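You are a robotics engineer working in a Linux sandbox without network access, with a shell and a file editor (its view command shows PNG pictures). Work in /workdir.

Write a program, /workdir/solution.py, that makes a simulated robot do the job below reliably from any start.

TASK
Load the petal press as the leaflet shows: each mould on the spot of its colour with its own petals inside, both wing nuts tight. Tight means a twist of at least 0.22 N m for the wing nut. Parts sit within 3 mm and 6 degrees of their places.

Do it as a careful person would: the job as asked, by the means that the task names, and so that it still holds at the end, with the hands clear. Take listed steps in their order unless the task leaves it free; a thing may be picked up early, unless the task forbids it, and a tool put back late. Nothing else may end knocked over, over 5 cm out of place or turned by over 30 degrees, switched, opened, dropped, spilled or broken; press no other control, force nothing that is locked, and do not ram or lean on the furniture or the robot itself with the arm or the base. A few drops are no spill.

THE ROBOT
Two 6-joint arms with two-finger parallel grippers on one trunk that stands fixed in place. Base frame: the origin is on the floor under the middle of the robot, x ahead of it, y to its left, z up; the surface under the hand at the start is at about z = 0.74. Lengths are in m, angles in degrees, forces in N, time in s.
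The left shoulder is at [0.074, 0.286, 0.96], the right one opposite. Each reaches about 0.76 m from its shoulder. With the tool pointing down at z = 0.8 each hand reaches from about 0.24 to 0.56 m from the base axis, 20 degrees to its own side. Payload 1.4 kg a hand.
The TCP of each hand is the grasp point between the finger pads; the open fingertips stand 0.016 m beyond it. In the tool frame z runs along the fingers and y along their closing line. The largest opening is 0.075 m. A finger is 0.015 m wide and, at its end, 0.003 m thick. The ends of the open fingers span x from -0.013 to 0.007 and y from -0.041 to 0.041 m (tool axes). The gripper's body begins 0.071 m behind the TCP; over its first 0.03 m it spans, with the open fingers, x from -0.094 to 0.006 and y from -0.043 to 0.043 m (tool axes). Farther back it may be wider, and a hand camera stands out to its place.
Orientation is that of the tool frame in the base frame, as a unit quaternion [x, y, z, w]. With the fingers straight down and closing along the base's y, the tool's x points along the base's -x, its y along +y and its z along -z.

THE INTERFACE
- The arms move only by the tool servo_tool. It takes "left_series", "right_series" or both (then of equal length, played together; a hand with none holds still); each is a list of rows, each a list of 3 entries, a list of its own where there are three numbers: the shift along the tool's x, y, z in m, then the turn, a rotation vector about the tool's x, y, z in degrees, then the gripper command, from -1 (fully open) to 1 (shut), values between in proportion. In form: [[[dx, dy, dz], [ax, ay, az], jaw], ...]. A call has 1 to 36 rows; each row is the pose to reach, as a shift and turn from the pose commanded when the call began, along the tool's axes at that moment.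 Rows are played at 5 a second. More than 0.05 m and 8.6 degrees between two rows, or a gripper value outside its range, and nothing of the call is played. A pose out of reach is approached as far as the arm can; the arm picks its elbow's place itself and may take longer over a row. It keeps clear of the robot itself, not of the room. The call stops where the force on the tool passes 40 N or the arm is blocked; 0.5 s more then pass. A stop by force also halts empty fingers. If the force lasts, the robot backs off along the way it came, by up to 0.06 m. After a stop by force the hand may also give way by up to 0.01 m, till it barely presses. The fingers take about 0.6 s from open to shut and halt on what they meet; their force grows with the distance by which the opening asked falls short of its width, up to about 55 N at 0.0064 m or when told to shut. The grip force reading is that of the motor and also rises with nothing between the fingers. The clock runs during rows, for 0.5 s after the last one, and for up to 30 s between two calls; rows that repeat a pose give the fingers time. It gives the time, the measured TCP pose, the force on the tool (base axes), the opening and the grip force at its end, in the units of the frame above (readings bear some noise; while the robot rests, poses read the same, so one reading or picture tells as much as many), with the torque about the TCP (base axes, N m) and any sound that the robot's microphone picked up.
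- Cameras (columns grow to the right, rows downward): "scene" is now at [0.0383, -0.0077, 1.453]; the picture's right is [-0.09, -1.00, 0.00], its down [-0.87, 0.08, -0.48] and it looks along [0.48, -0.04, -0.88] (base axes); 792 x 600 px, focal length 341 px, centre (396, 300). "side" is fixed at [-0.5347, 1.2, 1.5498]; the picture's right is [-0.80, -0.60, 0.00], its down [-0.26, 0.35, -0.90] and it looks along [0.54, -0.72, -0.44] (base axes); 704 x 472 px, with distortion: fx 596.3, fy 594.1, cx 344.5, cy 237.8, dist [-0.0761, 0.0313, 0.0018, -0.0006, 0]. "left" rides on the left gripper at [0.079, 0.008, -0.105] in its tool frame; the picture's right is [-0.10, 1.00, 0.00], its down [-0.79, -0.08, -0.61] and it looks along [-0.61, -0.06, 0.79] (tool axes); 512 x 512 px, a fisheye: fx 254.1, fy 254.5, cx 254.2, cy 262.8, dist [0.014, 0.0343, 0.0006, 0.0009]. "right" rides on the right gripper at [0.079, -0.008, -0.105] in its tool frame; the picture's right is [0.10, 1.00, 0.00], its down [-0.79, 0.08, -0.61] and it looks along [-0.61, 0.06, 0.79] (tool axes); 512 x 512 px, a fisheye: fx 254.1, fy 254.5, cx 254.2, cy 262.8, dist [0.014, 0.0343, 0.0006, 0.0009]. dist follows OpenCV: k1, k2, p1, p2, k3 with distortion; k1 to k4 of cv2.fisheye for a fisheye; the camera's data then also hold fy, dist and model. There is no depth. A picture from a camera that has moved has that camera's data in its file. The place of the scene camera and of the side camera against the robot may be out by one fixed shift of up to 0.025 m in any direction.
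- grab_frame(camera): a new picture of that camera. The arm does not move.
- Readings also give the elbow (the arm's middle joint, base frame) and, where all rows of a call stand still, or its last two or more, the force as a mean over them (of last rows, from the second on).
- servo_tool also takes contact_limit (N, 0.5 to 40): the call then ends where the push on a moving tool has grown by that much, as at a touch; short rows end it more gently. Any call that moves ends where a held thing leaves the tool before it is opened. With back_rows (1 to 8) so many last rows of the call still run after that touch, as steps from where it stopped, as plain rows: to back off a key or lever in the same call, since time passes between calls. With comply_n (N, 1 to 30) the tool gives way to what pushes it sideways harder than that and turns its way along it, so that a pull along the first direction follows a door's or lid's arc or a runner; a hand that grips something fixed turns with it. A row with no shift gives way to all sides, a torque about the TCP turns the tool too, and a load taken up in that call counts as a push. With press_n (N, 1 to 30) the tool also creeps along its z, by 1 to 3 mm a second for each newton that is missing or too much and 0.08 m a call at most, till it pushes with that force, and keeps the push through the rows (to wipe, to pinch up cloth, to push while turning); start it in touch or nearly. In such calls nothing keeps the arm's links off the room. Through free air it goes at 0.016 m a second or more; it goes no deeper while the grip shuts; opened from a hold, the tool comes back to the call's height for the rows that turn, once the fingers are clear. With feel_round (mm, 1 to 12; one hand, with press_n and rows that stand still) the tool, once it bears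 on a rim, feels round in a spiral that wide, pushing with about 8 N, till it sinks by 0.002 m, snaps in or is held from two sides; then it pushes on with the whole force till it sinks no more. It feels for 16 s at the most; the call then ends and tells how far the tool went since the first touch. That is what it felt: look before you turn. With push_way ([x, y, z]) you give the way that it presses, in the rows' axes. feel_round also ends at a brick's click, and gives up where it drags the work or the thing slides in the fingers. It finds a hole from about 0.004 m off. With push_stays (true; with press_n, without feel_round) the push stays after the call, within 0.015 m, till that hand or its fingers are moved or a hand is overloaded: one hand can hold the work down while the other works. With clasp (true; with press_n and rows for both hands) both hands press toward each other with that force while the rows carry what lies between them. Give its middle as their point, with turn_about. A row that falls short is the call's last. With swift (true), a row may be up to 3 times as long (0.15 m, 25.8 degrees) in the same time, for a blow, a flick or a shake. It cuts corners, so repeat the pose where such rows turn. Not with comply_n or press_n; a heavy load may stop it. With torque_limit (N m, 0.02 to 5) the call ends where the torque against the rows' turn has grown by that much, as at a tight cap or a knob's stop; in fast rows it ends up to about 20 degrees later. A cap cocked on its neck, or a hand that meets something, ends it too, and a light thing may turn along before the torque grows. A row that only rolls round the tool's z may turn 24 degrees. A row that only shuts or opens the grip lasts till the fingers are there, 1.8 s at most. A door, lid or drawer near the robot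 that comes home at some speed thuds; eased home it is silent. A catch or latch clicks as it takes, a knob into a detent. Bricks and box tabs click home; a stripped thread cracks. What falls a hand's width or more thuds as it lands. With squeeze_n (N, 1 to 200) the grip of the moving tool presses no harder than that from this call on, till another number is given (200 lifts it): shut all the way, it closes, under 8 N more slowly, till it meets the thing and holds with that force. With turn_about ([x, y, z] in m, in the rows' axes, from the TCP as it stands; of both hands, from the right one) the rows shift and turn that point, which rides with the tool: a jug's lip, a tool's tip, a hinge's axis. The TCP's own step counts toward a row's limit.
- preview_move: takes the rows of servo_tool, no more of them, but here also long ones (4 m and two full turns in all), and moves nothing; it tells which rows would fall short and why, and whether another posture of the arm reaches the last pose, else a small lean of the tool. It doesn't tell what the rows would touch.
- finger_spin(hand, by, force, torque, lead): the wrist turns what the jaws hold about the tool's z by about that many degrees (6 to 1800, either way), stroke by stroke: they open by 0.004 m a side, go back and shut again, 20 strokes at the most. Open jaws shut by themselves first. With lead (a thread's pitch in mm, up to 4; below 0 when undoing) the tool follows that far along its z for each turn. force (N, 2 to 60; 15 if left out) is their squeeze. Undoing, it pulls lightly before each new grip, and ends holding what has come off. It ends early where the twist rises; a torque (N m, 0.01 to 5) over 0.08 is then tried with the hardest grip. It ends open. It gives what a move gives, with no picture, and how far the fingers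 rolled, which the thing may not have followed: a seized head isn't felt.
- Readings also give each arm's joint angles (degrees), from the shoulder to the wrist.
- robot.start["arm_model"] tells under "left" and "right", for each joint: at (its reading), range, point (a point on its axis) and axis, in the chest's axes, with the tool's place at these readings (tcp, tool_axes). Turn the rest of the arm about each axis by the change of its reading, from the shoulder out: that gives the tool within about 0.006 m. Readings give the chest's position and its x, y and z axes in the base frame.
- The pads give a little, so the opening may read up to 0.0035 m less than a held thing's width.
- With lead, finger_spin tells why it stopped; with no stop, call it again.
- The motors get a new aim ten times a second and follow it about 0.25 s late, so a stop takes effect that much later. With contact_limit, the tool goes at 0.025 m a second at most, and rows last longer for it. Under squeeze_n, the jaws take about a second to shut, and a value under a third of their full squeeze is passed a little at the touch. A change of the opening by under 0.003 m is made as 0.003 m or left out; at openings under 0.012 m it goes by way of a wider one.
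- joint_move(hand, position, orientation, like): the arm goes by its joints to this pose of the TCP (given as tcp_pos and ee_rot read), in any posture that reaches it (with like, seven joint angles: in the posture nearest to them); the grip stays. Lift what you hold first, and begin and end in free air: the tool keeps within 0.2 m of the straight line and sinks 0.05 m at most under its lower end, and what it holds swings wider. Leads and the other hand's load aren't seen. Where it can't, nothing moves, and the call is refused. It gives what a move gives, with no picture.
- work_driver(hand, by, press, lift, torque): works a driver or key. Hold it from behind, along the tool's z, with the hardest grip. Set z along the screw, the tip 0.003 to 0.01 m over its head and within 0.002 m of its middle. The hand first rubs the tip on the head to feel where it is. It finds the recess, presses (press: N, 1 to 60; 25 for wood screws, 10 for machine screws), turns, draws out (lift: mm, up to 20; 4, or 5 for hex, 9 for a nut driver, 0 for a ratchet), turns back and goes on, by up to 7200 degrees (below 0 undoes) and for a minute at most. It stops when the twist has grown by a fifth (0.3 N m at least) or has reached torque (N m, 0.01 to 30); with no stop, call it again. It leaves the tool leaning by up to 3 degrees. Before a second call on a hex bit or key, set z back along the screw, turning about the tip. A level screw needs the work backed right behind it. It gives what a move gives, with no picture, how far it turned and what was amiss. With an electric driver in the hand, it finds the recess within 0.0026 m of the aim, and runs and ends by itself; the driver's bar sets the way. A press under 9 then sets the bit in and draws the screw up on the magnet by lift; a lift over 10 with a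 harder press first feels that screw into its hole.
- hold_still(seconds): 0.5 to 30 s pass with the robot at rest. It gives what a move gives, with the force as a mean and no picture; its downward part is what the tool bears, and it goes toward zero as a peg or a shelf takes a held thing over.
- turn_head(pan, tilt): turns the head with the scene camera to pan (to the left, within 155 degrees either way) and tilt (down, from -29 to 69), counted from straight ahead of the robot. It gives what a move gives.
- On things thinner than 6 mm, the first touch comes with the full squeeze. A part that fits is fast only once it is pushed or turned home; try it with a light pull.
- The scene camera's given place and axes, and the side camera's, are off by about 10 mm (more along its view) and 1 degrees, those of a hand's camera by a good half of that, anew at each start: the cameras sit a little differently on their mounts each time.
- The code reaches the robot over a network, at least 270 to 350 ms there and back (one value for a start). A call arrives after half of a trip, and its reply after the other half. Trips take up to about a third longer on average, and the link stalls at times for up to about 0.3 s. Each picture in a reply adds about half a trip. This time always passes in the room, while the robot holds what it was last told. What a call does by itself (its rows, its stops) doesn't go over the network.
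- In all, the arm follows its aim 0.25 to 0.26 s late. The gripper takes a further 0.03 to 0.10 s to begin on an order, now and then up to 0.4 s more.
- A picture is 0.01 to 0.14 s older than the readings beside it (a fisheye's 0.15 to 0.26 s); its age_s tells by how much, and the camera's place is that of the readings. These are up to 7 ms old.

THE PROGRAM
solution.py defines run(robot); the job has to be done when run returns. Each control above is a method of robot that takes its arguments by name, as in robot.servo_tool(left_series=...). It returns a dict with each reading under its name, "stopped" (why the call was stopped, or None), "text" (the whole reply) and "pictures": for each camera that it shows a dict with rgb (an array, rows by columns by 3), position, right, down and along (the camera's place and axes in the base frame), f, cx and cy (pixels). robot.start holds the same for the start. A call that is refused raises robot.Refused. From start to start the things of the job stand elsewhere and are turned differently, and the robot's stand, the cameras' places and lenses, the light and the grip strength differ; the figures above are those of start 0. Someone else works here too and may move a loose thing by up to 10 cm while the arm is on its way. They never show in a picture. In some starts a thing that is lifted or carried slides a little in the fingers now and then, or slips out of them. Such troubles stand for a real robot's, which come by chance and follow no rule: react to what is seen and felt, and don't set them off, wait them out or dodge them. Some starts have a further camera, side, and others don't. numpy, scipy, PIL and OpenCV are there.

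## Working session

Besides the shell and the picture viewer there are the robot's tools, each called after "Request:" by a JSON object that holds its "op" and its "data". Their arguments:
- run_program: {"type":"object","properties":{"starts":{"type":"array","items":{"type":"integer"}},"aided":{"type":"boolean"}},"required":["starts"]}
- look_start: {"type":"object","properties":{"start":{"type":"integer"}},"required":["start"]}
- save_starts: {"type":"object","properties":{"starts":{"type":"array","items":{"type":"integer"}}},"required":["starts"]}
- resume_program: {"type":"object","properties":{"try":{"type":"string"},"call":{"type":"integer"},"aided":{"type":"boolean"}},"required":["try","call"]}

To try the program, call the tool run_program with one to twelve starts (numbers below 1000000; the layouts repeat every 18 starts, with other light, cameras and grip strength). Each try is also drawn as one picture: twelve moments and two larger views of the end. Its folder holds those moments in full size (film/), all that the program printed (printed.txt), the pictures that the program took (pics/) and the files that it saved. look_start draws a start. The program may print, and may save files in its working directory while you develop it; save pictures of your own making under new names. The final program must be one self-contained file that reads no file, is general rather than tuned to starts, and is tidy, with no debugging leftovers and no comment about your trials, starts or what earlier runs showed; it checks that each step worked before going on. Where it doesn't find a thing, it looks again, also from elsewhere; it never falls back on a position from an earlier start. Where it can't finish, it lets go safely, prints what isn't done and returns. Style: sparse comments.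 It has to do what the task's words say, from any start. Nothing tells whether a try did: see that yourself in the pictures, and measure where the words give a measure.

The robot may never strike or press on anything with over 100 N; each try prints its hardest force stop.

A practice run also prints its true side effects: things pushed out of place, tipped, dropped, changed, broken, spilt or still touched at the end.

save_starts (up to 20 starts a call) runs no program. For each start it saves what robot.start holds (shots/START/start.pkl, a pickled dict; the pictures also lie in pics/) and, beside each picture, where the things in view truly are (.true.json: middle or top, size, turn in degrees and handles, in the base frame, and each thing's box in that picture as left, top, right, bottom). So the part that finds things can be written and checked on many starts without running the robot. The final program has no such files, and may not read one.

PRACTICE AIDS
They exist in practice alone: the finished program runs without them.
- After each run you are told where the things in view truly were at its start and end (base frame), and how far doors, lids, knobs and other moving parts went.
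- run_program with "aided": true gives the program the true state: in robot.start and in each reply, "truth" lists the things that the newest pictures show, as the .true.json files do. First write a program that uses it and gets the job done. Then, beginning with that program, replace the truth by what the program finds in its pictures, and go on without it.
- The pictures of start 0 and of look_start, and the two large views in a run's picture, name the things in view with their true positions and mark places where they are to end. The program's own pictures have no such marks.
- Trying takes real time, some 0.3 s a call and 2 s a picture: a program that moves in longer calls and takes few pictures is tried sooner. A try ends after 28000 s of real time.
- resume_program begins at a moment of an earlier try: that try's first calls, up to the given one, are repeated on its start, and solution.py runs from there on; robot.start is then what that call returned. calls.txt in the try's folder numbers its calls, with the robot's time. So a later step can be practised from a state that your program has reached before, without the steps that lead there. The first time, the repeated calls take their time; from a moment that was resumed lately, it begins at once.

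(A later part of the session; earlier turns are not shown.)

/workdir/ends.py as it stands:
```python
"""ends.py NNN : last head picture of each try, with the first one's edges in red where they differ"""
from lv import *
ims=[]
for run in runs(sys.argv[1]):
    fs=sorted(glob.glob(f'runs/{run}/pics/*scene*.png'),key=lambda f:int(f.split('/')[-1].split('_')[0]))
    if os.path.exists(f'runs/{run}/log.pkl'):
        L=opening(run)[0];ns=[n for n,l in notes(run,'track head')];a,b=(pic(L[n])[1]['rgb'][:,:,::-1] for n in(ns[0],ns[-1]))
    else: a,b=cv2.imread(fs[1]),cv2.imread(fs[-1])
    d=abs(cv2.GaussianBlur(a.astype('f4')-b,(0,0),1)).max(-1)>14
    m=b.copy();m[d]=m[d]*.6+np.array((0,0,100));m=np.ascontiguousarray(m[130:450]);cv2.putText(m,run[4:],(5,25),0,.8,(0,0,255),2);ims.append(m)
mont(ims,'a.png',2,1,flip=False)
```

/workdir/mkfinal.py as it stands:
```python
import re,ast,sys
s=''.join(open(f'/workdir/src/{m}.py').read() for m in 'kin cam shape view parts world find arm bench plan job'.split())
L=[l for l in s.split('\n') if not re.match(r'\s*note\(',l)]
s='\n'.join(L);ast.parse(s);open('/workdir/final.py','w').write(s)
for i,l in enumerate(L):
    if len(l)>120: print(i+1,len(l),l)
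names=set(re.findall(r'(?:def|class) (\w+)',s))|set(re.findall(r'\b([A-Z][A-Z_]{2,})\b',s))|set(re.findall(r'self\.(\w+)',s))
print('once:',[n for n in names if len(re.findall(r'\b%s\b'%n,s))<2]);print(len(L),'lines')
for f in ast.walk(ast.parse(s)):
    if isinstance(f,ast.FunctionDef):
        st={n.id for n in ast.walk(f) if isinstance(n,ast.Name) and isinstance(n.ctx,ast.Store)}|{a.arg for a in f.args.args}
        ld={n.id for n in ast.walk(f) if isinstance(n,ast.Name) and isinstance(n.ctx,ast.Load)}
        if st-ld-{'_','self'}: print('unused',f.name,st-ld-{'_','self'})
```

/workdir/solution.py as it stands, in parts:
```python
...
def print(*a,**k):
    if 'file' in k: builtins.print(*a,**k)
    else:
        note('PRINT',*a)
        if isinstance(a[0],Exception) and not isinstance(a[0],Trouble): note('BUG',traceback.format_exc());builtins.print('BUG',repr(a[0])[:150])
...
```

```bash
cd /workdir && python mkfinal.py && cp final.py solution.py && rm -rf src_023 && cp -r src src_023 && cp final.py final_023.py && grep -n "note\|show(\|open(\|pickle\|truth" solution.py; grep -n "#" solution.py | cut -c1-150; python -c "
import solution;print('ok')
print([s%18 for s in (1008,2017,3026,4017,5008,6017,7008,8017,9008,10017,11008,12017)])"
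```

```text
once: ['BORDER_REPLICATE', 'CC_STAT_AREA', 'INTER_LINEAR', '__len__', 'MORPH_OPEN', '__getitem__', 'MORPH_ELLIPSE']
2299 lines
1432:        """Takes a picture with a hand, and notes what has been moved."""
23:# ---------------------------------------------------------------- geometry
218:# ---------------------------------------------------------------- shapes (built in mm, stored in m)
540:# ---------------------------------------------------------------- the kit
648:# ---------------------------------------------------------------- what is where: one Kalman filter
820:# ---------------------------------------------------------------- finding parts anywhere on the table
1042:# ---------------------------------------------------------------- the arms
1226:# ---------------------------------------------------------------- looking
1258:    # ------------------------------------------------------------ the table
1316:    # ------------------------------------------------------------ finding parts
1391:    # ------------------------------------------------------------ following parts
1464:# ---------------------------------------------------------------- choosing grips and ways
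1466:# In mm: the fingertips over a part's foot, its seat over the plate, and where it starts to engage over its seat.
1772:# ---------------------------------------------------------------- the job
1775:# How far a part is aimed below where it engages, and how far it has to sink then to count as entered, in mm.
1778:# Where a hand looks from: its distance beside the press, height, heading and opening.
1794:    # ------------------------------------------------------------ where things belong
1820:    # ------------------------------------------------------------ moving about
1840:    # ------------------------------------------------------------ taking a part
1925:    # ------------------------------------------------------------ fitting a part
2044:    # ------------------------------------------------------------ the wing nuts
2061:    # ------------------------------------------------------------ the whole job
ok
[0, 1, 2, 3, 4, 5, 6, 7, 8, 9, 10, 11]
```

Request:
{"op": "run_program", "data": {"starts": [1008,2017,4017,5008,7008,8017,10017,11008,13008,14017,16017,17008]}}

```text
start 1008: the program ran to its end; ended at 2208 s after 781 calls; force stops 0; side effects: none; picture: runs/023_start1008/film.png
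truly, at the start (base frame, m): petal press base middle [0.415, -0.099, 0.782], turned -89.0 degrees; white lower mould middle [0.468, 0.199, 0.753], turned -45.0 degrees; cosmos petal stack middle [0.421, -0.358, 0.759], turned -82.0 degrees; white mould lid middle [0.557, 0.192, 0.747], turned -143.0 degrees; blue lower mould middle [0.431, 0.101, 0.753], turned 27.0 degrees; rose petal stack middle [0.438, -0.46, 0.759], turned -82.0 degrees; blue mould lid middle [0.388, 0.358, 0.747], turned -47.0 degrees; teal lower mould middle [0.494, 0.293, 0.753], turned 92.0 degrees; poppy petal stack middle [0.415, -0.306, 0.759], turned -82.0 degrees; teal mould lid middle [0.373, 0.212, 0.747], turned -62.0 degrees; yellow lower mould middle [0.338, 0.122, 0.753], turned -98.0 degrees; lily petal stack middle [0.429, -0.409, 0.759], turned -82.0 degrees; yellow mould lid middle [0.313, 0.347, 0.747], turned -3.0 degrees; clamp bar middle [0.333, -0.123, 0.747], turned -90.0 degrees; stop sleeve middle [0.279, -0.285, 0.757], turned 20.0 degrees; thick washer middle [0.326, -0.309, 0.743], turned -65.0 degrees
truly, at the end (base frame, m): petal press base middle [0.415, -0.099, 0.782], turned -89.0 degrees; white lower mould middle [0.414, -0.025, 0.769], turned -89.0 degrees; cosmos petal stack middle [0.415, -0.025, 0.771], turned -89.0 degrees; white mould lid middle [0.414, -0.025, 0.782], turned -89.0 degrees; blue lower mould middle [0.415, -0.075, 0.769], turned -89.0 degrees; rose petal stack middle [0.416, -0.074, 0.771], turned -89.0 degrees; blue mould lid middle [0.415, -0.076, 0.782], turned -89.0 degrees; teal lower mould middle [0.415, -0.124, 0.769], turned -89.0 degrees; poppy petal stack middle [0.416, -0.124, 0.771], turned -90.0 degrees; teal mould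 lid middle [0.415, -0.124, 0.782], turned -89.0 degrees; yellow lower mould middle [0.416, -0.173, 0.769], turned -89.0 degrees; lily petal stack middle [0.416, -0.174, 0.771], turned -90.0 degrees; yellow mould lid middle [0.417, -0.173, 0.782], turned -89.0 degrees; clamp bar middle [0.415, -0.1, 0.797], turned -89.0 degrees; stop sleeve middle [0.417, -0.223, 0.773], turned -113.0 degrees; thick washer middle [0.416, -0.223, 0.806], turned -141.0 degrees
teal lower mould is not as it was
The press is loaded and tight.

start 2017: the program ran to its end; ended at 2367 s after 843 calls; force stops 0; side effects: none; picture: runs/023_start2017/film.png
truly, at the start (base frame, m): petal press base middle [0.41, -0.017, 0.782], turned 84.0 degrees; white lower mould middle [0.518, 0.297, 0.753], turned 25.0 degrees; cosmos petal stack middle [0.445, -0.267, 0.759], turned -87.0 degrees; white mould lid middle [0.318, 0.2, 0.747], turned 143.0 degrees; blue lower mould middle [0.319, 0.323, 0.753], turned 49.0 degrees; rose petal stack middle [0.452, -0.37, 0.759], turned -87.0 degrees; blue mould lid middle [0.428, 0.434, 0.747], turned 60.0 degrees; teal lower mould middle [0.441, 0.345, 0.753], turned 100.0 degrees; poppy petal stack middle [0.443, -0.215, 0.759], turned -87.0 degrees; teal mould lid middle [0.592, 0.425, 0.747], turned -62.0 degrees; yellow lower mould middle [0.429, 0.234, 0.753], turned -29.0 degrees; lily petal stack middle [0.448, -0.319, 0.759], turned -87.0 degrees; yellow mould lid middle [0.342, 0.447, 0.747], turned 24.0 degrees; clamp bar middle [0.307, -0.037, 0.747], turned 94.0 degrees; stop sleeve middle [0.495, 0.063, 0.757], turned 66.0 degrees; thick washer middle [0.325, -0.295, 0.743], turned -148.0 degrees
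truly, at the end (base frame, m): petal press base middle [0.41, -0.017, 0.782], turned 84.0 degrees; white lower mould middle [0.403, -0.091, 0.769], turned 84.0 degrees; cosmos petal stack middle [0.403, -0.091, 0.771], turned 85.0 degrees; white mould lid middle [0.403, -0.092, 0.782], turned 85.0 degrees; blue lower mould middle [0.407, -0.041, 0.769], turned 85.0 degrees; rose petal stack middle [0.407, -0.04, 0.771], turned 84.0 degrees; blue mould lid middle [0.407, -0.04, 0.782], turned 84.0 degrees; teal lower mould middle [0.413, 0.008, 0.769], turned 84.0 degrees; poppy petal stack middle [0.412, 0.008, 0.771], turned 84.0 degrees; teal mould lid middle [0.413, 0.008, 0.782], turned 84.0 degrees; yellow lower mould middle [0.417, 0.057, 0.769], turned 85.0 degrees; lily petal stack middle [0.417, 0.057, 0.771], turned 84.0 degrees; yellow mould lid middle [0.417, 0.057, 0.782], turned 84.0 degrees; clamp bar middle [0.409, -0.016, 0.797], turned 84.0 degrees; stop sleeve middle [0.422, 0.107, 0.773], turned 59.0 degrees; thick washer middle [0.397, -0.14, 0.806], turned 93.0 degrees
yellow lower mould is not as it was
teal lid is not as it was
found no way to fit teal lid
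teal lid is not as it was
the right arm stopped in row 5 (right hand): the held thing left the tool; the commanded pose is now the measured one
The press is loaded and tight.

start 4017: the program ran to its end; ended at 2362 s after 834 calls; force stops 0; side effects: none; picture: runs/023_start4017/film.png
truly, at the start (base frame, m): petal press base middle [0.4, -0.15, 0.782], turned -90.0 degrees; white lower mould middle [0.487, 0.3, 0.753], turned 155.0 degrees; cosmos petal stack middle [0.303, -0.422, 0.759], turned -74.0 degrees; white mould lid middle [0.29, -0.231, 0.747], turned -20.0 degrees; blue lower mould middle [0.4, 0.035, 0.753], turned -94.0 degrees; rose petal stack middle [0.333, -0.522, 0.759], turned -74.0 degrees; blue mould lid middle [0.34, 0.298, 0.747], turned -76.0 degrees; teal lower mould middle [0.44, 0.214, 0.753], turned 158.0 degrees; poppy petal stack middle [0.291, -0.372, 0.759], turned -74.0 degrees; teal mould lid middle [0.495, 0.114, 0.747], turned -153.0 degrees; yellow lower mould middle [0.387, 0.136, 0.753], turned -88.0 degrees; lily petal stack middle [0.318, -0.472, 0.759], turned -74.0 degrees; yellow mould lid middle [0.308, 0.088, 0.747], turned -140.0 degrees; clamp bar middle [0.234, 0.021, 0.747], turned -90.0 degrees; stop sleeve middle [0.315, -0.154, 0.757], turned -32.0 degrees; thick washer middle [0.218, -0.474, 0.743], turned 43.0 degrees
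truly, at the end (base frame, m): petal press base middle [0.4, -0.15, 0.782], turned -90.0 degrees; white lower mould middle [0.4, -0.076, 0.769], turned -90.0 degrees; cosmos petal stack middle [0.401, -0.077, 0.771], turned -91.0 degrees; white mould lid middle [0.401, -0.076, 0.782], turned -90.0 degrees; blue lower mould middle [0.4, -0.125, 0.769], turned -90.0 degrees; rose petal stack middle [0.4, -0.125, 0.771], turned -89.0 degrees; blue mould lid middle [0.4, -0.125, 0.782], turned -90.0 degrees; teal lower mould middle [0.399, -0.175, 0.769], turned -90.0 degrees; poppy petal stack middle [0.4, -0.175, 0.771], turned -90.0 degrees; teal mould lid middle [0.4, -0.174, 0.782], turned -90.0 degrees; yellow lower mould middle [0.4, -0.224, 0.769], turned -90.0 degrees; lily petal stack middle [0.402, -0.224, 0.771], turned -90.0 degrees; yellow mould lid middle [0.401, -0.224, 0.782], turned -90.0 degrees; clamp bar middle [0.399, -0.15, 0.797], turned -90.0 degrees; stop sleeve middle [0.4, -0.026, 0.773], turned 13.0 degrees; thick washer middle [0.399, -0.026, 0.806], turned -104.0 degrees
the fingers do not get round washer 1
the fingers do not get round washer 1
The press is loaded and tight.

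start 5008: the program ran to its end; ended at 2300 s after 802 calls; force stops 0; side effects: none; picture: runs/023_start5008/film.png
truly, at the start (base frame, m): petal press base middle [0.408, -0.109, 0.782], turned -89.0 degrees; white lower mould middle [0.491, 0.115, 0.753], turned -69.0 degrees; cosmos petal stack middle [0.34, -0.365, 0.759], turned -83.0 degrees; white mould lid middle [0.268, 0.258, 0.747], turned 170.0 degrees; blue lower mould middle [0.408, 0.106, 0.753], turned -97.0 degrees; rose petal stack middle [0.355, -0.468, 0.759], turned -83.0 degrees; blue mould lid middle [0.235, 0.359, 0.747], turned -22.0 degrees; teal lower mould middle [0.523, 0.258, 0.753], turned -117.0 degrees; poppy petal stack middle [0.335, -0.313, 0.759], turned -83.0 degrees; teal mould lid middle [0.292, 0.155, 0.747], turned 125.0 degrees; yellow lower mould middle [0.317, 0.353, 0.753], turned -44.0 degrees; lily petal stack middle [0.348, -0.416, 0.759], turned -83.0 degrees; yellow mould lid middle [0.416, 0.198, 0.747], turned 6.0 degrees; clamp bar middle [0.262, -0.126, 0.747], turned -92.0 degrees; stop sleeve middle [0.248, -0.502, 0.757], turned -48.0 degrees; thick washer middle [0.318, -0.178, 0.743], turned 46.0 degrees
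truly, at the end (base frame, m): petal press base middle [0.408, -0.109, 0.782], turned -89.0 degrees; white lower mould middle [0.407, -0.036, 0.769], turned -89.0 degrees; cosmos petal stack middle [0.406, -0.036, 0.771], turned -89.0 degrees; white mould lid middle [0.407, -0.036, 0.782], turned -89.0 degrees; blue lower mould middle [0.408, -0.085, 0.769], turned -90.0 degrees; rose petal stack middle [0.409, -0.085, 0.771], turned -89.0 degrees; blue mould lid middle [0.408, -0.085, 0.782], turned -90.0 degrees; teal lower mould middle [0.407, -0.134, 0.769], turned -90.0 degrees; poppy petal stack middle [0.408, -0.133, 0.771], turned -90.0 degrees; teal mould lid middle [0.407, -0.134, 0.782], turned -90.0 degrees; yellow lower mould middle [0.408, -0.183, 0.769], turned -89.0 degrees; lily petal stack middle [0.409, -0.184, 0.771], turned -89.0 degrees; yellow mould lid middle [0.408, -0.183, 0.782], turned -89.0 degrees; clamp bar middle [0.407, -0.109, 0.797], turned -89.0 degrees; stop sleeve middle [0.408, -0.234, 0.773], turned 127.0 degrees; thick washer middle [0.408, -0.234, 0.806], turned 63.0 degrees
blue lower mould is not as it was
The press is loaded and tight.

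start 7008: the program ran to its end; ended at 2614 s after 936 calls; force stops 0; side effects: none; picture: runs/023_start7008/film.png
truly, at the start (base frame, m): petal press base middle [0.5, -0.15, 0.782], turned -90.0 degrees; white lower mould middle [0.627, 0.232, 0.753], turned -93.0 degrees; cosmos petal stack middle [0.487, -0.392, 0.759], turned -97.0 degrees; white mould lid middle [0.37, 0.013, 0.747], turned 158.0 degrees; blue lower mould middle [0.473, 0.054, 0.753], turned 2.0 degrees; rose petal stack middle [0.476, -0.496, 0.759], turned -97.0 degrees; blue mould lid middle [0.529, 0.15, 0.747], turned -10.0 degrees; teal lower mould middle [0.51, 0.281, 0.753], turned 146.0 degrees; poppy petal stack middle [0.494, -0.341, 0.759], turned -97.0 degrees; teal mould lid middle [0.381, 0.094, 0.747], turned -88.0 degrees; yellow lower mould middle [0.344, 0.299, 0.753], turned -95.0 degrees; lily petal stack middle [0.481, -0.444, 0.759], turned -97.0 degrees; yellow mould lid middle [0.378, 0.194, 0.747], turned 179.0 degrees; clamp bar middle [0.368, -0.194, 0.747], turned -88.0 degrees; stop sleeve middle [0.533, -0.601, 0.757], turned 97.0 degrees; thick washer middle [0.37, -0.599, 0.743], turned -162.0 degrees
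truly, at the end (base frame, m): petal press base middle [0.5, -0.15, 0.782], turned -90.0 degrees; white lower mould middle [0.5, -0.075, 0.769], turned -90.0 degrees; cosmos petal stack middle [0.5, -0.076, 0.771], turned -92.0 degrees; white mould lid middle [0.501, -0.075, 0.782], turned -90.0 degrees; blue lower mould middle [0.5, -0.126, 0.769], turned -90.0 degrees; rose petal stack middle [0.501, -0.126, 0.771], turned -90.0 degrees; blue mould lid middle [0.5, -0.127, 0.782], turned -91.0 degrees; teal lower mould middle [0.5, -0.175, 0.769], turned -91.0 degrees; poppy petal stack middle [0.501, -0.174, 0.771], turned -91.0 degrees; teal mould lid middle [0.5, -0.175, 0.782], turned -91.0 degrees; yellow lower mould middle [0.5, -0.224, 0.769], turned -90.0 degrees; lily petal stack middle [0.502, -0.224, 0.771], turned -90.0 degrees; yellow mould lid middle [0.501, -0.223, 0.782], turned -90.0 degrees; clamp bar middle [0.5, -0.15, 0.797], turned -90.0 degrees; stop sleeve middle [0.5, -0.274, 0.773], turned 157.0 degrees; thick washer middle [0.499, -0.274, 0.806], turned -105.0 degrees
teal lower mould is not as it was
The press is loaded and tight.

start 8017: the program ran to its end; ended at 2665 s after 1003 calls; force stops 0; side effects: none; picture: runs/023_start8017/film.png
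truly, at the start (base frame, m): petal press base middle [0.508, -0.094, 0.782], turned -88.0 degrees; white lower mould middle [0.69, 0.231, 0.753], turned -164.0 degrees; cosmos petal stack middle [0.537, -0.353, 0.759], turned -86.0 degrees; white mould lid middle [0.603, 0.352, 0.747], turned 159.0 degrees; blue lower mould middle [0.566, 0.115, 0.753], turned -132.0 degrees; rose petal stack middle [0.547, -0.456, 0.759], turned -86.0 degrees; blue mould lid middle [0.497, 0.338, 0.747], turned 49.0 degrees; teal lower mould middle [0.395, 0.324, 0.753], turned -176.0 degrees; poppy petal stack middle [0.535, -0.301, 0.759], turned -86.0 degrees; teal mould lid middle [0.415, 0.121, 0.747], turned -49.0 degrees; yellow lower mould middle [0.696, 0.129, 0.753], turned -174.0 degrees; lily petal stack middle [0.542, -0.404, 0.759], turned -86.0 degrees; yellow mould lid middle [0.481, 0.254, 0.747], turned 147.0 degrees; clamp bar middle [0.408, -0.113, 0.747], turned 94.0 degrees; stop sleeve middle [0.39, -0.405, 0.757], turned 0.0 degrees; thick washer middle [0.466, -0.49, 0.743], turned -72.0 degrees
truly, at the end (base frame, m): petal press base middle [0.508, -0.094, 0.782], turned -88.0 degrees; white lower mould middle [0.506, -0.02, 0.769], turned -89.0 degrees; cosmos petal stack middle [0.507, -0.019, 0.771], turned -89.0 degrees; white mould lid middle [0.506, -0.02, 0.782], turned -89.0 degrees; blue lower mould middle [0.507, -0.07, 0.769], turned -88.0 degrees; rose petal stack middle [0.509, -0.071, 0.771], turned -88.0 degrees; blue mould lid middle [0.507, -0.07, 0.782], turned -88.0 degrees; teal lower mould middle [0.508, -0.119, 0.769], turned -89.0 degrees; poppy petal stack middle [0.51, -0.118, 0.771], turned -89.0 degrees; teal mould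 lid middle [0.508, -0.119, 0.782], turned -89.0 degrees; yellow lower mould middle [0.51, -0.168, 0.769], turned -88.0 degrees; lily petal stack middle [0.51, -0.167, 0.771], turned -88.0 degrees; yellow mould lid middle [0.51, -0.168, 0.782], turned -89.0 degrees; clamp bar middle [0.508, -0.094, 0.797], turned 92.0 degrees; stop sleeve middle [0.512, -0.218, 0.773], turned 1.0 degrees; thick washer middle [0.505, 0.029, 0.806], turned -161.0 degrees
the fingers do not get round purple petal stack
The press is loaded and tight.

start 10017: the program ran to its end; ended at 2235 s after 768 calls; force stops 0; side effects: none; picture: runs/023_start10017/film.png
truly, at the start (base frame, m): petal press base middle [0.404, 0.013, 0.782], turned -89.0 degrees; white lower mould middle [0.388, 0.298, 0.753], turned 87.0 degrees; cosmos petal stack middle [0.405, -0.274, 0.759], turned -90.0 degrees; white mould lid middle [0.29, 0.187, 0.747], turned 117.0 degrees; blue lower mould middle [0.398, 0.224, 0.753], turned 116.0 degrees; rose petal stack middle [0.407, -0.378, 0.759], turned -90.0 degrees; blue mould lid middle [0.296, 0.444, 0.747], turned 143.0 degrees; teal lower mould middle [0.41, 0.455, 0.753], turned -33.0 degrees; poppy petal stack middle [0.407, -0.222, 0.759], turned -90.0 degrees; teal mould lid middle [0.291, 0.267, 0.747], turned -80.0 degrees; yellow lower mould middle [0.472, 0.361, 0.753], turned 162.0 degrees; lily petal stack middle [0.406, -0.326, 0.759], turned -90.0 degrees; yellow mould lid middle [0.266, 0.346, 0.747], turned -94.0 degrees; clamp bar middle [0.271, -0.019, 0.747], turned -93.0 degrees; stop sleeve middle [0.347, -0.314, 0.757], turned -96.0 degrees; thick washer middle [0.291, -0.308, 0.743], turned -59.0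 degrees
truly, at the end (base frame, m): petal press base middle [0.404, 0.013, 0.782], turned -90.0 degrees; white lower mould middle [0.403, 0.086, 0.769], turned -90.0 degrees; cosmos petal stack middle [0.403, 0.085, 0.771], turned -89.0 degrees; white mould lid middle [0.403, 0.086, 0.782], turned -90.0 degrees; blue lower mould middle [0.404, 0.037, 0.769], turned -90.0 degrees; rose petal stack middle [0.407, 0.037, 0.771], turned -89.0 degrees; blue mould lid middle [0.404, 0.037, 0.782], turned -90.0 degrees; teal lower mould middle [0.405, -0.013, 0.769], turned -90.0 degrees; poppy petal stack middle [0.407, -0.012, 0.771], turned -88.0 degrees; teal mould lid middle [0.405, -0.013, 0.782], turned -89.0 degrees; yellow lower mould middle [0.405, -0.062, 0.769], turned -89.0 degrees; lily petal stack middle [0.406, -0.061, 0.771], turned -89.0 degrees; yellow mould lid middle [0.405, -0.062, 0.782], turned -89.0 degrees; clamp bar middle [0.404, 0.013, 0.797], turned -90.0 degrees; stop sleeve middle [0.406, -0.112, 0.773], turned -38.0 degrees; thick washer middle [0.405, -0.111, 0.806], turned 96.0 degrees
The press is loaded and tight.

start 11008: the program ran to its end; ended at 2488 s after 861 calls; force stops 0; side effects: none; picture: runs/023_start11008/film.png
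truly, at the start (base frame, m): petal press base middle [0.474, -0.161, 0.782], turned -87.0 degrees; white lower mould middle [0.503, 0.151, 0.753], turned -89.0 degrees; cosmos petal stack middle [0.493, -0.41, 0.759], turned -93.0 degrees; white mould lid middle [0.636, 0.148, 0.747], turned -154.0 degrees; blue lower mould middle [0.477, 0.052, 0.753], turned -103.0 degrees; rose petal stack middle [0.49, -0.514, 0.759], turned -93.0 degrees; blue mould lid middle [0.619, 0.255, 0.747], turned -154.0 degrees; teal lower mould middle [0.443, 0.3, 0.753], turned 29.0 degrees; poppy petal stack middle [0.497, -0.358, 0.759], turned -93.0 degrees; teal mould lid middle [0.369, 0.103, 0.747], turned -68.0 degrees; yellow lower mould middle [0.415, 0.183, 0.753], turned 3.0 degrees; lily petal stack middle [0.491, -0.462, 0.759], turned -93.0 degrees; yellow mould lid middle [0.335, 0.202, 0.747], turned 90.0 degrees; clamp bar middle [0.348, -0.144, 0.747], turned -95.0 degrees; stop sleeve middle [0.388, -0.511, 0.757], turned 95.0 degrees; thick washer middle [0.409, -0.555, 0.743], turned -166.0 degrees
truly, at the end (base frame, m): petal press base middle [0.474, -0.161, 0.782], turned -87.0 degrees; white lower mould middle [0.47, -0.087, 0.769], turned -87.0 degrees; cosmos petal stack middle [0.469, -0.087, 0.771], turned -86.0 degrees; white mould lid middle [0.469, -0.088, 0.782], turned -87.0 degrees; blue lower mould middle [0.473, -0.136, 0.769], turned -87.0 degrees; rose petal stack middle [0.474, -0.135, 0.771], turned -89.0 degrees; blue mould lid middle [0.473, -0.135, 0.782], turned -87.0 degrees; teal lower mould middle [0.476, -0.186, 0.769], turned -87.0 degrees; poppy petal stack middle [0.477, -0.186, 0.771], turned -87.0 degrees; teal mould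 lid middle [0.475, -0.186, 0.782], turned -87.0 degrees; yellow lower mould middle [0.478, -0.235, 0.769], turned -86.0 degrees; lily petal stack middle [0.479, -0.235, 0.771], turned -86.0 degrees; yellow mould lid middle [0.478, -0.236, 0.782], turned -87.0 degrees; clamp bar middle [0.475, -0.16, 0.797], turned -87.0 degrees; stop sleeve middle [0.481, -0.285, 0.773], turned 143.0 degrees; thick washer middle [0.467, -0.037, 0.806], turned -79.0 degrees
The press is loaded and tight.

start 13008: the program ran to its end; ended at 1311 s after 478 calls; force stops 0; side effects: none; picture: runs/023_start13008/film.png
truly, at the start (base frame, m): petal press base middle [0.381, -0.108, 0.782], turned -94.0 degrees; white lower mould middle [0.405, 0.117, 0.753], turned -172.0 degrees; cosmos petal stack middle [0.407, -0.374, 0.759], turned -90.0 degrees; white mould lid middle [0.535, 0.149, 0.747], turned 16.0 degrees; blue lower mould middle [0.309, 0.235, 0.753], turned -34.0 degrees; rose petal stack middle [0.407, -0.478, 0.759], turned -90.0 degrees; blue mould lid middle [0.294, 0.322, 0.747], turned 143.0 degrees; teal lower mould middle [0.423, 0.247, 0.753], turned 10.0 degrees; poppy petal stack middle [0.408, -0.322, 0.759], turned -90.0 degrees; teal mould lid middle [0.326, 0.141, 0.747], turned 162.0 degrees; yellow lower mould middle [0.245, 0.116, 0.753], turned 98.0 degrees; lily petal stack middle [0.407, -0.426, 0.759], turned -90.0 degrees; yellow mould lid middle [0.53, 0.232, 0.747], turned -131.0 degrees; clamp bar middle [0.273, -0.109, 0.747], turned -90.0 degrees; stop sleeve middle [0.267, -0.535, 0.757], turned -5.0 degrees; thick washer middle [0.326, -0.351, 0.743], turned 127.0 degrees
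truly, at the end (base frame, m): petal press base middle [0.381, -0.108, 0.782], turned -94.0 degrees; white lower mould middle [0.386, -0.034, 0.769], turned -94.0 degrees; cosmos petal stack middle [0.385, -0.035, 0.771], turned -95.0 degrees; white mould lid middle [0.386, -0.034, 0.782], turned -94.0 degrees; blue lower mould middle [0.382, -0.084, 0.769], turned -94.0 degrees; rose petal stack middle [0.384, -0.085, 0.771], turned -94.0 degrees; blue mould lid middle [0.382, -0.083, 0.782], turned -94.0 degrees; teal lower mould middle [0.379, -0.133, 0.769], turned -94.0 degrees; poppy petal stack middle [0.381, -0.134, 0.771], turned -94.0 degrees; teal mould lid middle [0.379, -0.134, 0.782], turned -94.0 degrees; yellow lower mould middle [0.376, -0.183, 0.769], turned -94.0 degrees; lily petal stack middle [0.377, -0.182, 0.771], turned -94.0 degrees; yellow mould lid middle [0.376, -0.183, 0.782], turned -94.0 degrees; clamp bar middle [0.273, -0.109, 0.747], turned -90.0 degrees; stop sleeve middle [0.372, -0.233, 0.773], turned 139.0 degrees; thick washer middle [0.326, -0.351, 0.743], turned 127.0 degrees
blue lower mould is not as it was
found no way to fit sleeve 2
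found no way to fit sleeve 2
found no way to fit sleeve 2
found no way to fit sleeve 2
found no way to fit sleeve 2
found no way to fit sleeve 2
found no way to fit sleeve 2
found no way to fit sleeve 2
found no way to fit sleeve 2
found no way to fit sleeve 2
found no way to fit sleeve 2
found no way to fit sleeve 2
found no way to fit sleeve 2
found no way to fit sleeve 2
Not done: sleeve 2 is not fitted; clamp bar is not fitted; washer 1 is not fitted; washer 2 is not fitted; nut 1 is not fitted; nut 2 is not fitted; nut 1 is not tight; nut 2 is not tight

start 14017: the program ran to its end; ended at 2359 s after 840 calls; force stops 0; side effects: none; picture: runs/023_start14017/film.png
truly, at the start (base frame, m): petal press base middle [0.496, 0.042, 0.782], turned -94.0 degrees; white lower mould middle [0.51, 0.45, 0.753], turned 93.0 degrees; cosmos petal stack middle [0.486, -0.213, 0.759], turned -89.0 degrees; white mould lid middle [0.365, 0.258, 0.747], turned -98.0 degrees; blue lower mould middle [0.513, 0.246, 0.753], turned 13.0 degrees; rose petal stack middle [0.489, -0.317, 0.759], turned -89.0 degrees; blue mould lid middle [0.373, 0.494, 0.747], turned -113.0 degrees; teal lower mould middle [0.595, 0.339, 0.753], turned 180.0 degrees; poppy petal stack middle [0.486, -0.161, 0.759], turned -89.0 degrees; teal mould lid middle [0.349, 0.393, 0.747], turned 89.0 degrees; yellow lower mould middle [0.49, 0.334, 0.753], turned -15.0 degrees; lily petal stack middle [0.487, -0.265, 0.759], turned -89.0 degrees; yellow mould lid middle [0.607, 0.459, 0.747], turned 35.0 degrees; clamp bar middle [0.403, 0.053, 0.747], turned 89.0 degrees; stop sleeve middle [0.418, -0.116, 0.757], turned 179.0 degrees; thick washer middle [0.359, -0.22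, 0.743], turned -74.0 degrees
truly, at the end (base frame, m): petal press base middle [0.496, 0.042, 0.782], turned -94.0 degrees; white lower mould middle [0.5, 0.117, 0.769], turned -94.0 degrees; cosmos petal stack middle [0.5, 0.117, 0.771], turned -94.0 degrees; white mould lid middle [0.5, 0.117, 0.782], turned -94.0 degrees; blue lower mould middle [0.497, 0.067, 0.769], turned -94.0 degrees; rose petal stack middle [0.498, 0.066, 0.771], turned -94.0 degrees; blue mould lid middle [0.496, 0.066, 0.782], turned -95.0 degrees; teal lower mould middle [0.493, 0.018, 0.769], turned -94.0 degrees; poppy petal stack middle [0.494, 0.018, 0.771], turned -95.0 degrees; teal mould lid middle [0.493, 0.018, 0.782], turned -95.0 degrees; yellow lower mould middle [0.491, -0.031, 0.769], turned -94.0 degrees; lily petal stack middle [0.492, -0.032, 0.771], turned -94.0 degrees; yellow mould lid middle [0.491, -0.031, 0.782], turned -94.0 degrees; clamp bar middle [0.495, 0.042, 0.797], turned 86.0 degrees; stop sleeve middle [0.505, 0.166, 0.773], turned -143.0 degrees; thick washer middle [0.487, -0.081, 0.806], turned 145.0 degrees
teal lower mould is not as it was
The press is loaded and tight.

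start 16017: the program ran to its end; ended at 2330 s after 823 calls; force stops 0; side effects: none; picture: runs/023_start16017/film.png
truly, at the start (base frame, m): petal press base middle [0.417, -0.168, 0.782], turned -92.0 degrees; white lower mould middle [0.459, 0.038, 0.753], turned -120.0 degrees; cosmos petal stack middle [0.499, -0.47, 0.759], turned -113.0 degrees; white mould lid middle [0.383, 0.137, 0.747], turned -109.0 degrees; blue lower mould middle [0.279, -0.164, 0.753], turned 167.0 degrees; rose petal stack middle [0.459, -0.567, 0.759], turned -113.0 degrees; blue mould lid middle [0.41, 0.268, 0.747], turned -82.0 degrees; teal lower mould middle [0.581, 0.125, 0.753], turned -79.0 degrees; poppy petal stack middle [0.52, -0.423, 0.759], turned -113.0 degrees; teal mould lid middle [0.325, 0.299, 0.747], turned -29.0 degrees; yellow lower mould middle [0.546, 0.248, 0.753], turned 143.0 degrees; lily petal stack middle [0.479, -0.518, 0.759], turned -113.0 degrees; yellow mould lid middle [0.383, 0.03, 0.747], turned 2.0 degrees; clamp bar middle [0.335, -0.17, 0.747], turned -90.0 degrees; stop sleeve middle [0.359, -0.349, 0.757], turned -78.0 degrees; thick washer middle [0.309, -0.479, 0.743], turned 179.0 degrees
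truly, at the end (base frame, m): petal press base middle [0.417, -0.168, 0.782], turned -92.0 degrees; white lower mould middle [0.42, -0.095, 0.769], turned -92.0 degrees; cosmos petal stack middle [0.419, -0.095, 0.771], turned -92.0 degrees; white mould lid middle [0.419, -0.095, 0.782], turned -92.0 degrees; blue lower mould middle [0.418, -0.144, 0.769], turned -92.0 degrees; blue mould lid middle [0.418, -0.144, 0.782], turned -93.0 degrees; teal lower mould middle [0.417, -0.194, 0.769], turned -92.0 degrees; poppy petal stack middle [0.417, -0.194, 0.771], turned -94.0 degrees; teal mould lid middle [0.416, -0.194, 0.782], turned -92.0 degrees; yellow lower mould middle [0.415, -0.243, 0.769], turned -92.0 degrees; lily petal stack middle [0.416, -0.244, 0.771], turned -91.0 degrees; yellow mould lid middle [0.415, -0.243, 0.782], turned -92.0 degrees; clamp bar middle [0.417, -0.168, 0.797], turned -92.0 degrees; stop sleeve middle [0.422, -0.045, 0.773], turned 129.0 degrees; thick washer middle [0.412, -0.292, 0.806], turned 4.0 degrees; stop sleeve middle [0.413, -0.293, 0.773], turned -10.0 degrees
the left arm stopped in row 6 (left hand): the held thing left the tool; the commanded pose is now the measured one
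the fingers do not get round white lid
The press is loaded and tight.

start 17008: the program ran to its end; ended at 2654 s after 974 calls; force stops 0; side effects: none; picture: runs/023_start17008/film.png
truly, at the start (base frame, m): petal press base middle [0.488, -0.075, 0.782], turned -98.0 degrees; white lower mould middle [0.599, 0.379, 0.753], turned -163.0 degrees; cosmos petal stack middle [0.505, -0.324, 0.759], turned -90.0 degrees; white mould lid middle [0.607, 0.228, 0.747], turned -110.0 degrees; blue lower mould middle [0.436, 0.16, 0.753], turned -108.0 degrees; rose petal stack middle [0.507, -0.428, 0.759], turned -90.0 degrees; blue mould lid middle [0.356, 0.383, 0.747], turned -19.0 degrees; teal lower mould middle [0.516, 0.28, 0.753], turned 153.0 degrees; poppy petal stack middle [0.507, -0.272, 0.759], turned -90.0 degrees; teal mould lid middle [0.358, 0.165, 0.747], turned -82.0 degrees; yellow lower mould middle [0.434, 0.244, 0.753], turned 153.0 degrees; lily petal stack middle [0.506, -0.376, 0.759], turned -90.0 degrees; yellow mould lid middle [0.433, 0.344, 0.747], turned 84.0 degrees; clamp bar middle [0.374, -0.057, 0.747], turned 82.0 degrees; stop sleeve middle [0.524, -0.489, 0.757], turned 31.0 degrees; thick washer middle [0.413, -0.359, 0.743], turned -120.0 degrees
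truly, at the end (base frame, m): petal press base middle [0.488, -0.075, 0.782], turned -98.0 degrees; white lower mould middle [0.498, -0.002, 0.769], turned -98.0 degrees; cosmos petal stack middle [0.499, -0.002, 0.771], turned -99.0 degrees; white mould lid middle [0.498, -0.003, 0.782], turned -98.0 degrees; blue lower mould middle [0.492, -0.051, 0.769], turned -97.0 degrees; rose petal stack middle [0.493, -0.05, 0.771], turned -98.0 degrees; blue mould lid middle [0.491, -0.05, 0.782], turned -97.0 degrees; teal lower mould middle [0.484, -0.099, 0.769], turned -98.0 degrees; poppy petal stack middle [0.486, -0.099, 0.771], turned -98.0 degrees; teal mould lid middle [0.484, -0.099, 0.782], turned -98.0 degrees; yellow lower mould middle [0.479, -0.149, 0.769], turned -98.0 degrees; lily petal stack middle [0.479, -0.149, 0.771], turned -99.0 degrees; yellow mould lid middle [0.479, -0.148, 0.782], turned -98.0 degrees; clamp bar middle [0.489, -0.076, 0.797], turned 82.0 degrees; stop sleeve middle [0.505, 0.047, 0.773], turned 113.0 degrees; thick washer middle [0.505, 0.047, 0.807], turned -59.0 degrees
the left arm stopped in row 14 (left hand): the held thing left the tool; the commanded pose is now the measured one
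the right arm stopped in row 6 (right hand): the held thing left the tool; the commanded pose is now the measured one
the fingers do not get round nut 1
the fingers do not get round nut 1
The press is loaded and tight.
```

```bash
cd /workdir; ls runs/023_start13008 runs/023_start13008/film; ls runs/023_start13008/pics | wc -l; ls runs/023_start13008/pics | tail -8; tail -32 runs/023_start13008/calls.txt | cut -c1-160; python ends.py 023; cat runs/023_start13008/pics/$(ls runs/023_start13008/pics | grep json | tail -1) | head -c 600
```

```text
runs/023_start13008:
calls.txt
film
film.png
pics
printed.txt
solution.py

runs/023_start13008/film:
00_0s.png
01_63s.png
02_129s.png
03_247s.png
04_403s.png
05_627s.png
06_921s.png
07_1138s.png
08_1303s.png
09_1306s.png
10_1309s.png
11_1311s.png
336
529_scene.json
529_scene.png
530_scene.json
530_scene.png
531_scene.json
531_scene.png
532_scene.json
532_scene.png
447 1262.6 s servo_tool
448 1265.3 s servo_tool
449 1265.7 s grab_frame
450 1269.4 s servo_tool
451 1269.8 s grab_frame
452 1273.5 s servo_tool
453 1273.9 s grab_frame
454 1276.7 s servo_tool
455 1277.0 s grab_frame
456 1281.5 s servo_tool
457 1283.6 s servo_tool
458 1286.0 s servo_tool
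459 1286.4 s grab_frame
460 1289.3 s servo_tool
461 1291.3 s servo_tool
462 1291.6 s grab_frame
463 1300.4 s servo_tool
464 1301.5 s servo_tool
465 1301.8 s grab_frame
466 1302.5 s grab_frame
467 1303.2 s grab_frame
468 1303.9 s grab_frame
469 1304.5 s grab_frame
470 1305.3 s grab_frame
471 1306.0 s grab_frame
472 1306.7 s grab_frame
473 1307.3 s grab_frame
474 1308.0 s grab_frame
475 1308.6 s grab_frame
476 1309.3 s grab_frame
477 1310.0 s grab_frame
478 1310.7 s grab_frame
{"position": [0.0443, 0.0, 1.458], "right": [0.0006, -1.0, 0.0], "down": [-0.8473, -0.0005, -0.5312], "along": [0.5312, 0.0003, -0.8473], "f": 407.8, "cx": 396.0, "cy": 300.0, "age_s": 0.107}
```

View /workdir/a.png

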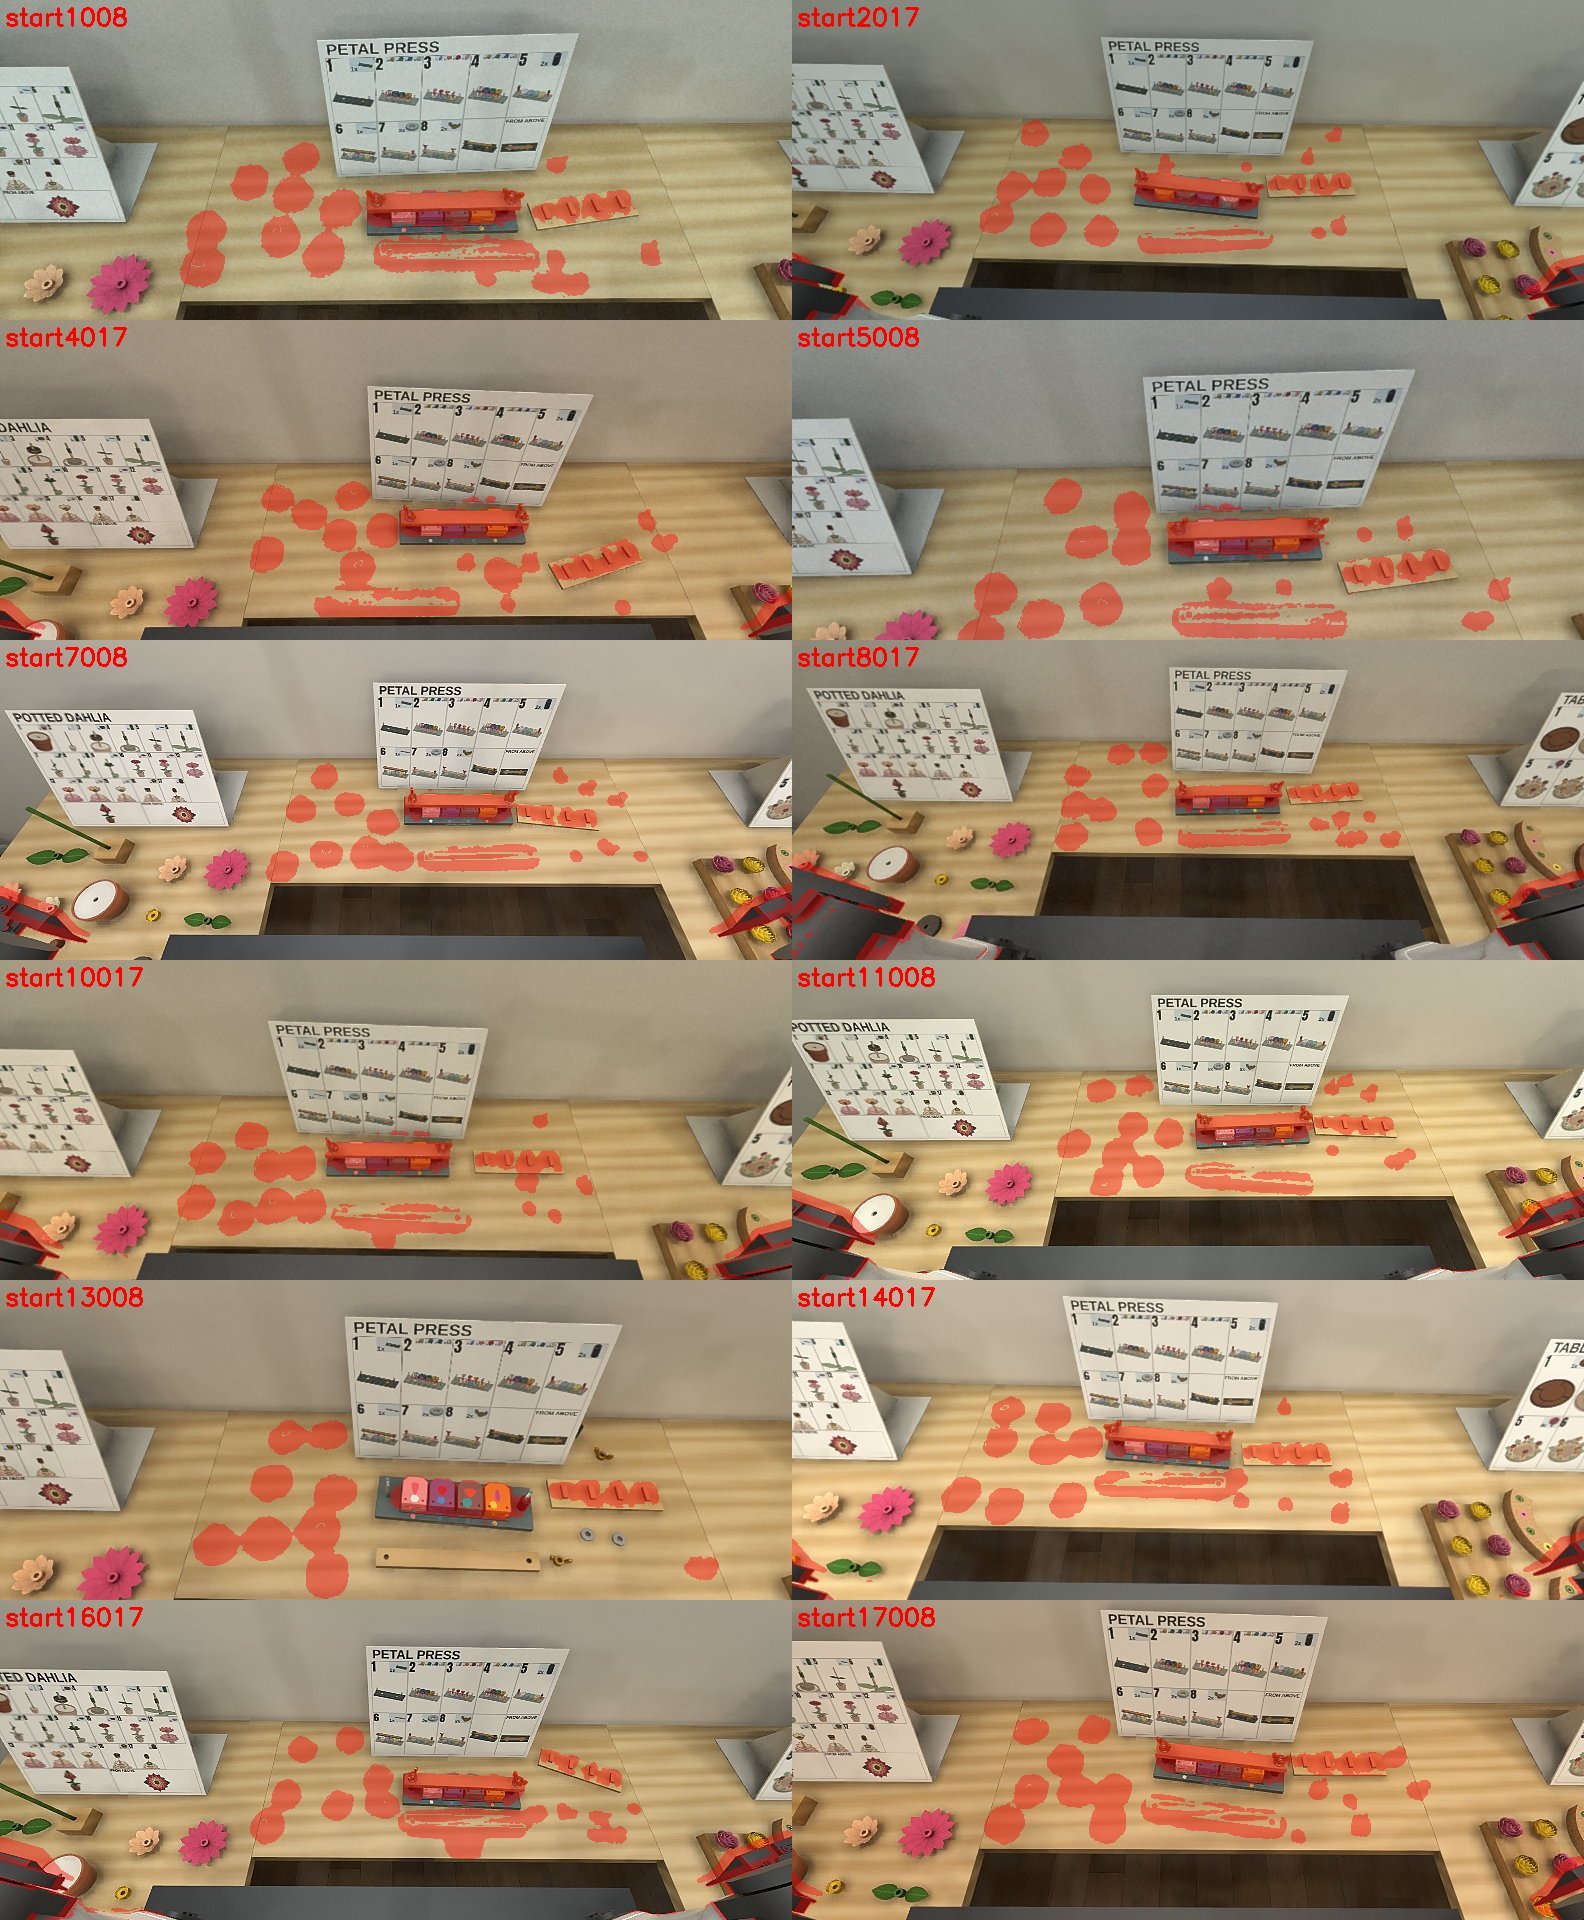

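```bash
cd /workdir && for r in 017_start48 020_start102; do echo $r; grep -E "seek.*sleeve|PLAN sleeve" runs/$r/notes.txt | cut -c1-150 | awk 'NR<4||/PLAN/||$6>0.6' | head -12; done; ls runs/023_start13008/pics | head -20; cat ends.py; ls *.py | tr '\n' ' '
```

```text
017_start48
4 t6 seek sleeve 1 0.97 (266.4 -521.7 0.0 y0.0 t0.0)
4 t6 seek sleeve 2 0.47 (223.2 457.7 0.0 y0.0 t0.0)
7 t18 seek sleeve 2 0.35 (539.6 -369.2 0.0 y0.0 t0.0)
9 t26 seek sleeve 2 0.7 (547.0 -375.3 0.0 y0.0 t0.0)
511 t1393 seek sleeve 2 0.7 (546.0 -375.6 0.0 y0.0 t0.0)
511 t1393 PLAN sleeve 1 right 0 17.5 1.7 True (265.2 -540.7 0.0 y-105.3 t0.0) (369.5 -235.0 16.1 y56.0 t0.3)
538 t1462 PLAN sleeve 2 right -42 17.5 9.7 True (546.3 -376.2 -0.0 y-120.0 t0.0) (387.0 12.6 15.3 y160.9 t0.3)
020_start102
4 t6 seek sleeve 1 0.96 (256.8 -513.1 0.0 y0.0 t0.0)
4 t6 seek sleeve 2 0.56 (177.4 -514.1 0.0 y0.0 t0.0)
7 t18 seek sleeve 2 0.86 (542.8 -373.8 0.0 y0.0 t0.0)
7 t18 seek fallen sleeve 2 0.28 (405.9 -461.8 -0.1 y166.9 t1.3)
411 t1143 PLAN sleeve 1 right 0 17.5 1.7 True (262.5 -539.7 0.0 y-89.9 t0.0) (367.4 -234.1 16.0 y101.1 t0.2)
441 t1220 PLAN sleeve 2 right -42 17.5 7.8 True (543.3 -375.3 -0.0 y-120.0 t0.0) (384.4 13.9 15.5 y146.1 t0.2)
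000_left.json
000_left.png
000_right.json
000_right.png
000_scene.json
000_scene.png
000_side.json
000_side.png
005_scene.json
005_scene.png
009_right.json
009_right.png
012_right.json
012_right.png
015_right.json
015_right.png
021_left.json
021_left.png
024_left.json
024_left.png
"""ends.py NNN : last head picture of each try, with the first one's edges in red where they differ"""
from lv import *
ims=[]
for run in runs(sys.argv[1]):
    fs=sorted(glob.glob(f'runs/{run}/pics/*scene*.png'),key=lambda f:int(f.split('/')[-1].split('_')[0]))
    if os.path.exists(f'runs/{run}/log.pkl'):
        L=opening(run)[0];ns=[n for n,l in notes(run,'track head')];a,b=(pic(L[n])[1]['rgb'][:,:,::-1] for n in(ns[0],ns[-1]))
    else: a,b=cv2.imread(fs[1]),cv2.imread(fs[-1])
    d=abs(cv2.GaussianBlur(a.astype('f4')-b,(0,0),1)).max(-1)>14
    m=b.copy();m[d]=m[d]*.6+np.array((0,0,100));m=np.ascontiguousarray(m[130:450]);cv2.putText(m,run[4:],(5,25),0,.8,(0,0,255),2);ims.append(m)
mont(ims,'a.png',2,1,flip=False)
an1.py an10.py an11.py an12.py an13.py an14.py an15.py an16.py an17.py an18.py an19.py an2.py an20.py an21.py an22.py an23.py an24.py an25.py an26.py an27.py an28.py an29.py an3.py an30.py an31.py an32.py an33.py an34.py an35.py an36.py an37.py an38.py an39.py an4.py an40.py an41.py an42.py an43.py an44.py an45.py an46.py an47.py an48.py an49.py an5.py an50.py an51.py an52.py an53.py an54.py an6.py an60.py an61.py an62.py an63.py an64.py an65.py an66.py an7.py an70.py an71.py an72.py an73.py an74.py an75.py an8.py an9.py dev.py ed.py ends.py final.py final_023.py idx.py jl.py lay.py leaf.py lv.py mkfinal.py mkprobe.py mock.py mont.py off.py rp.py sm.py solution.py sumstarts.py t1.py t2.py t3.py t4.py t5.py 
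```

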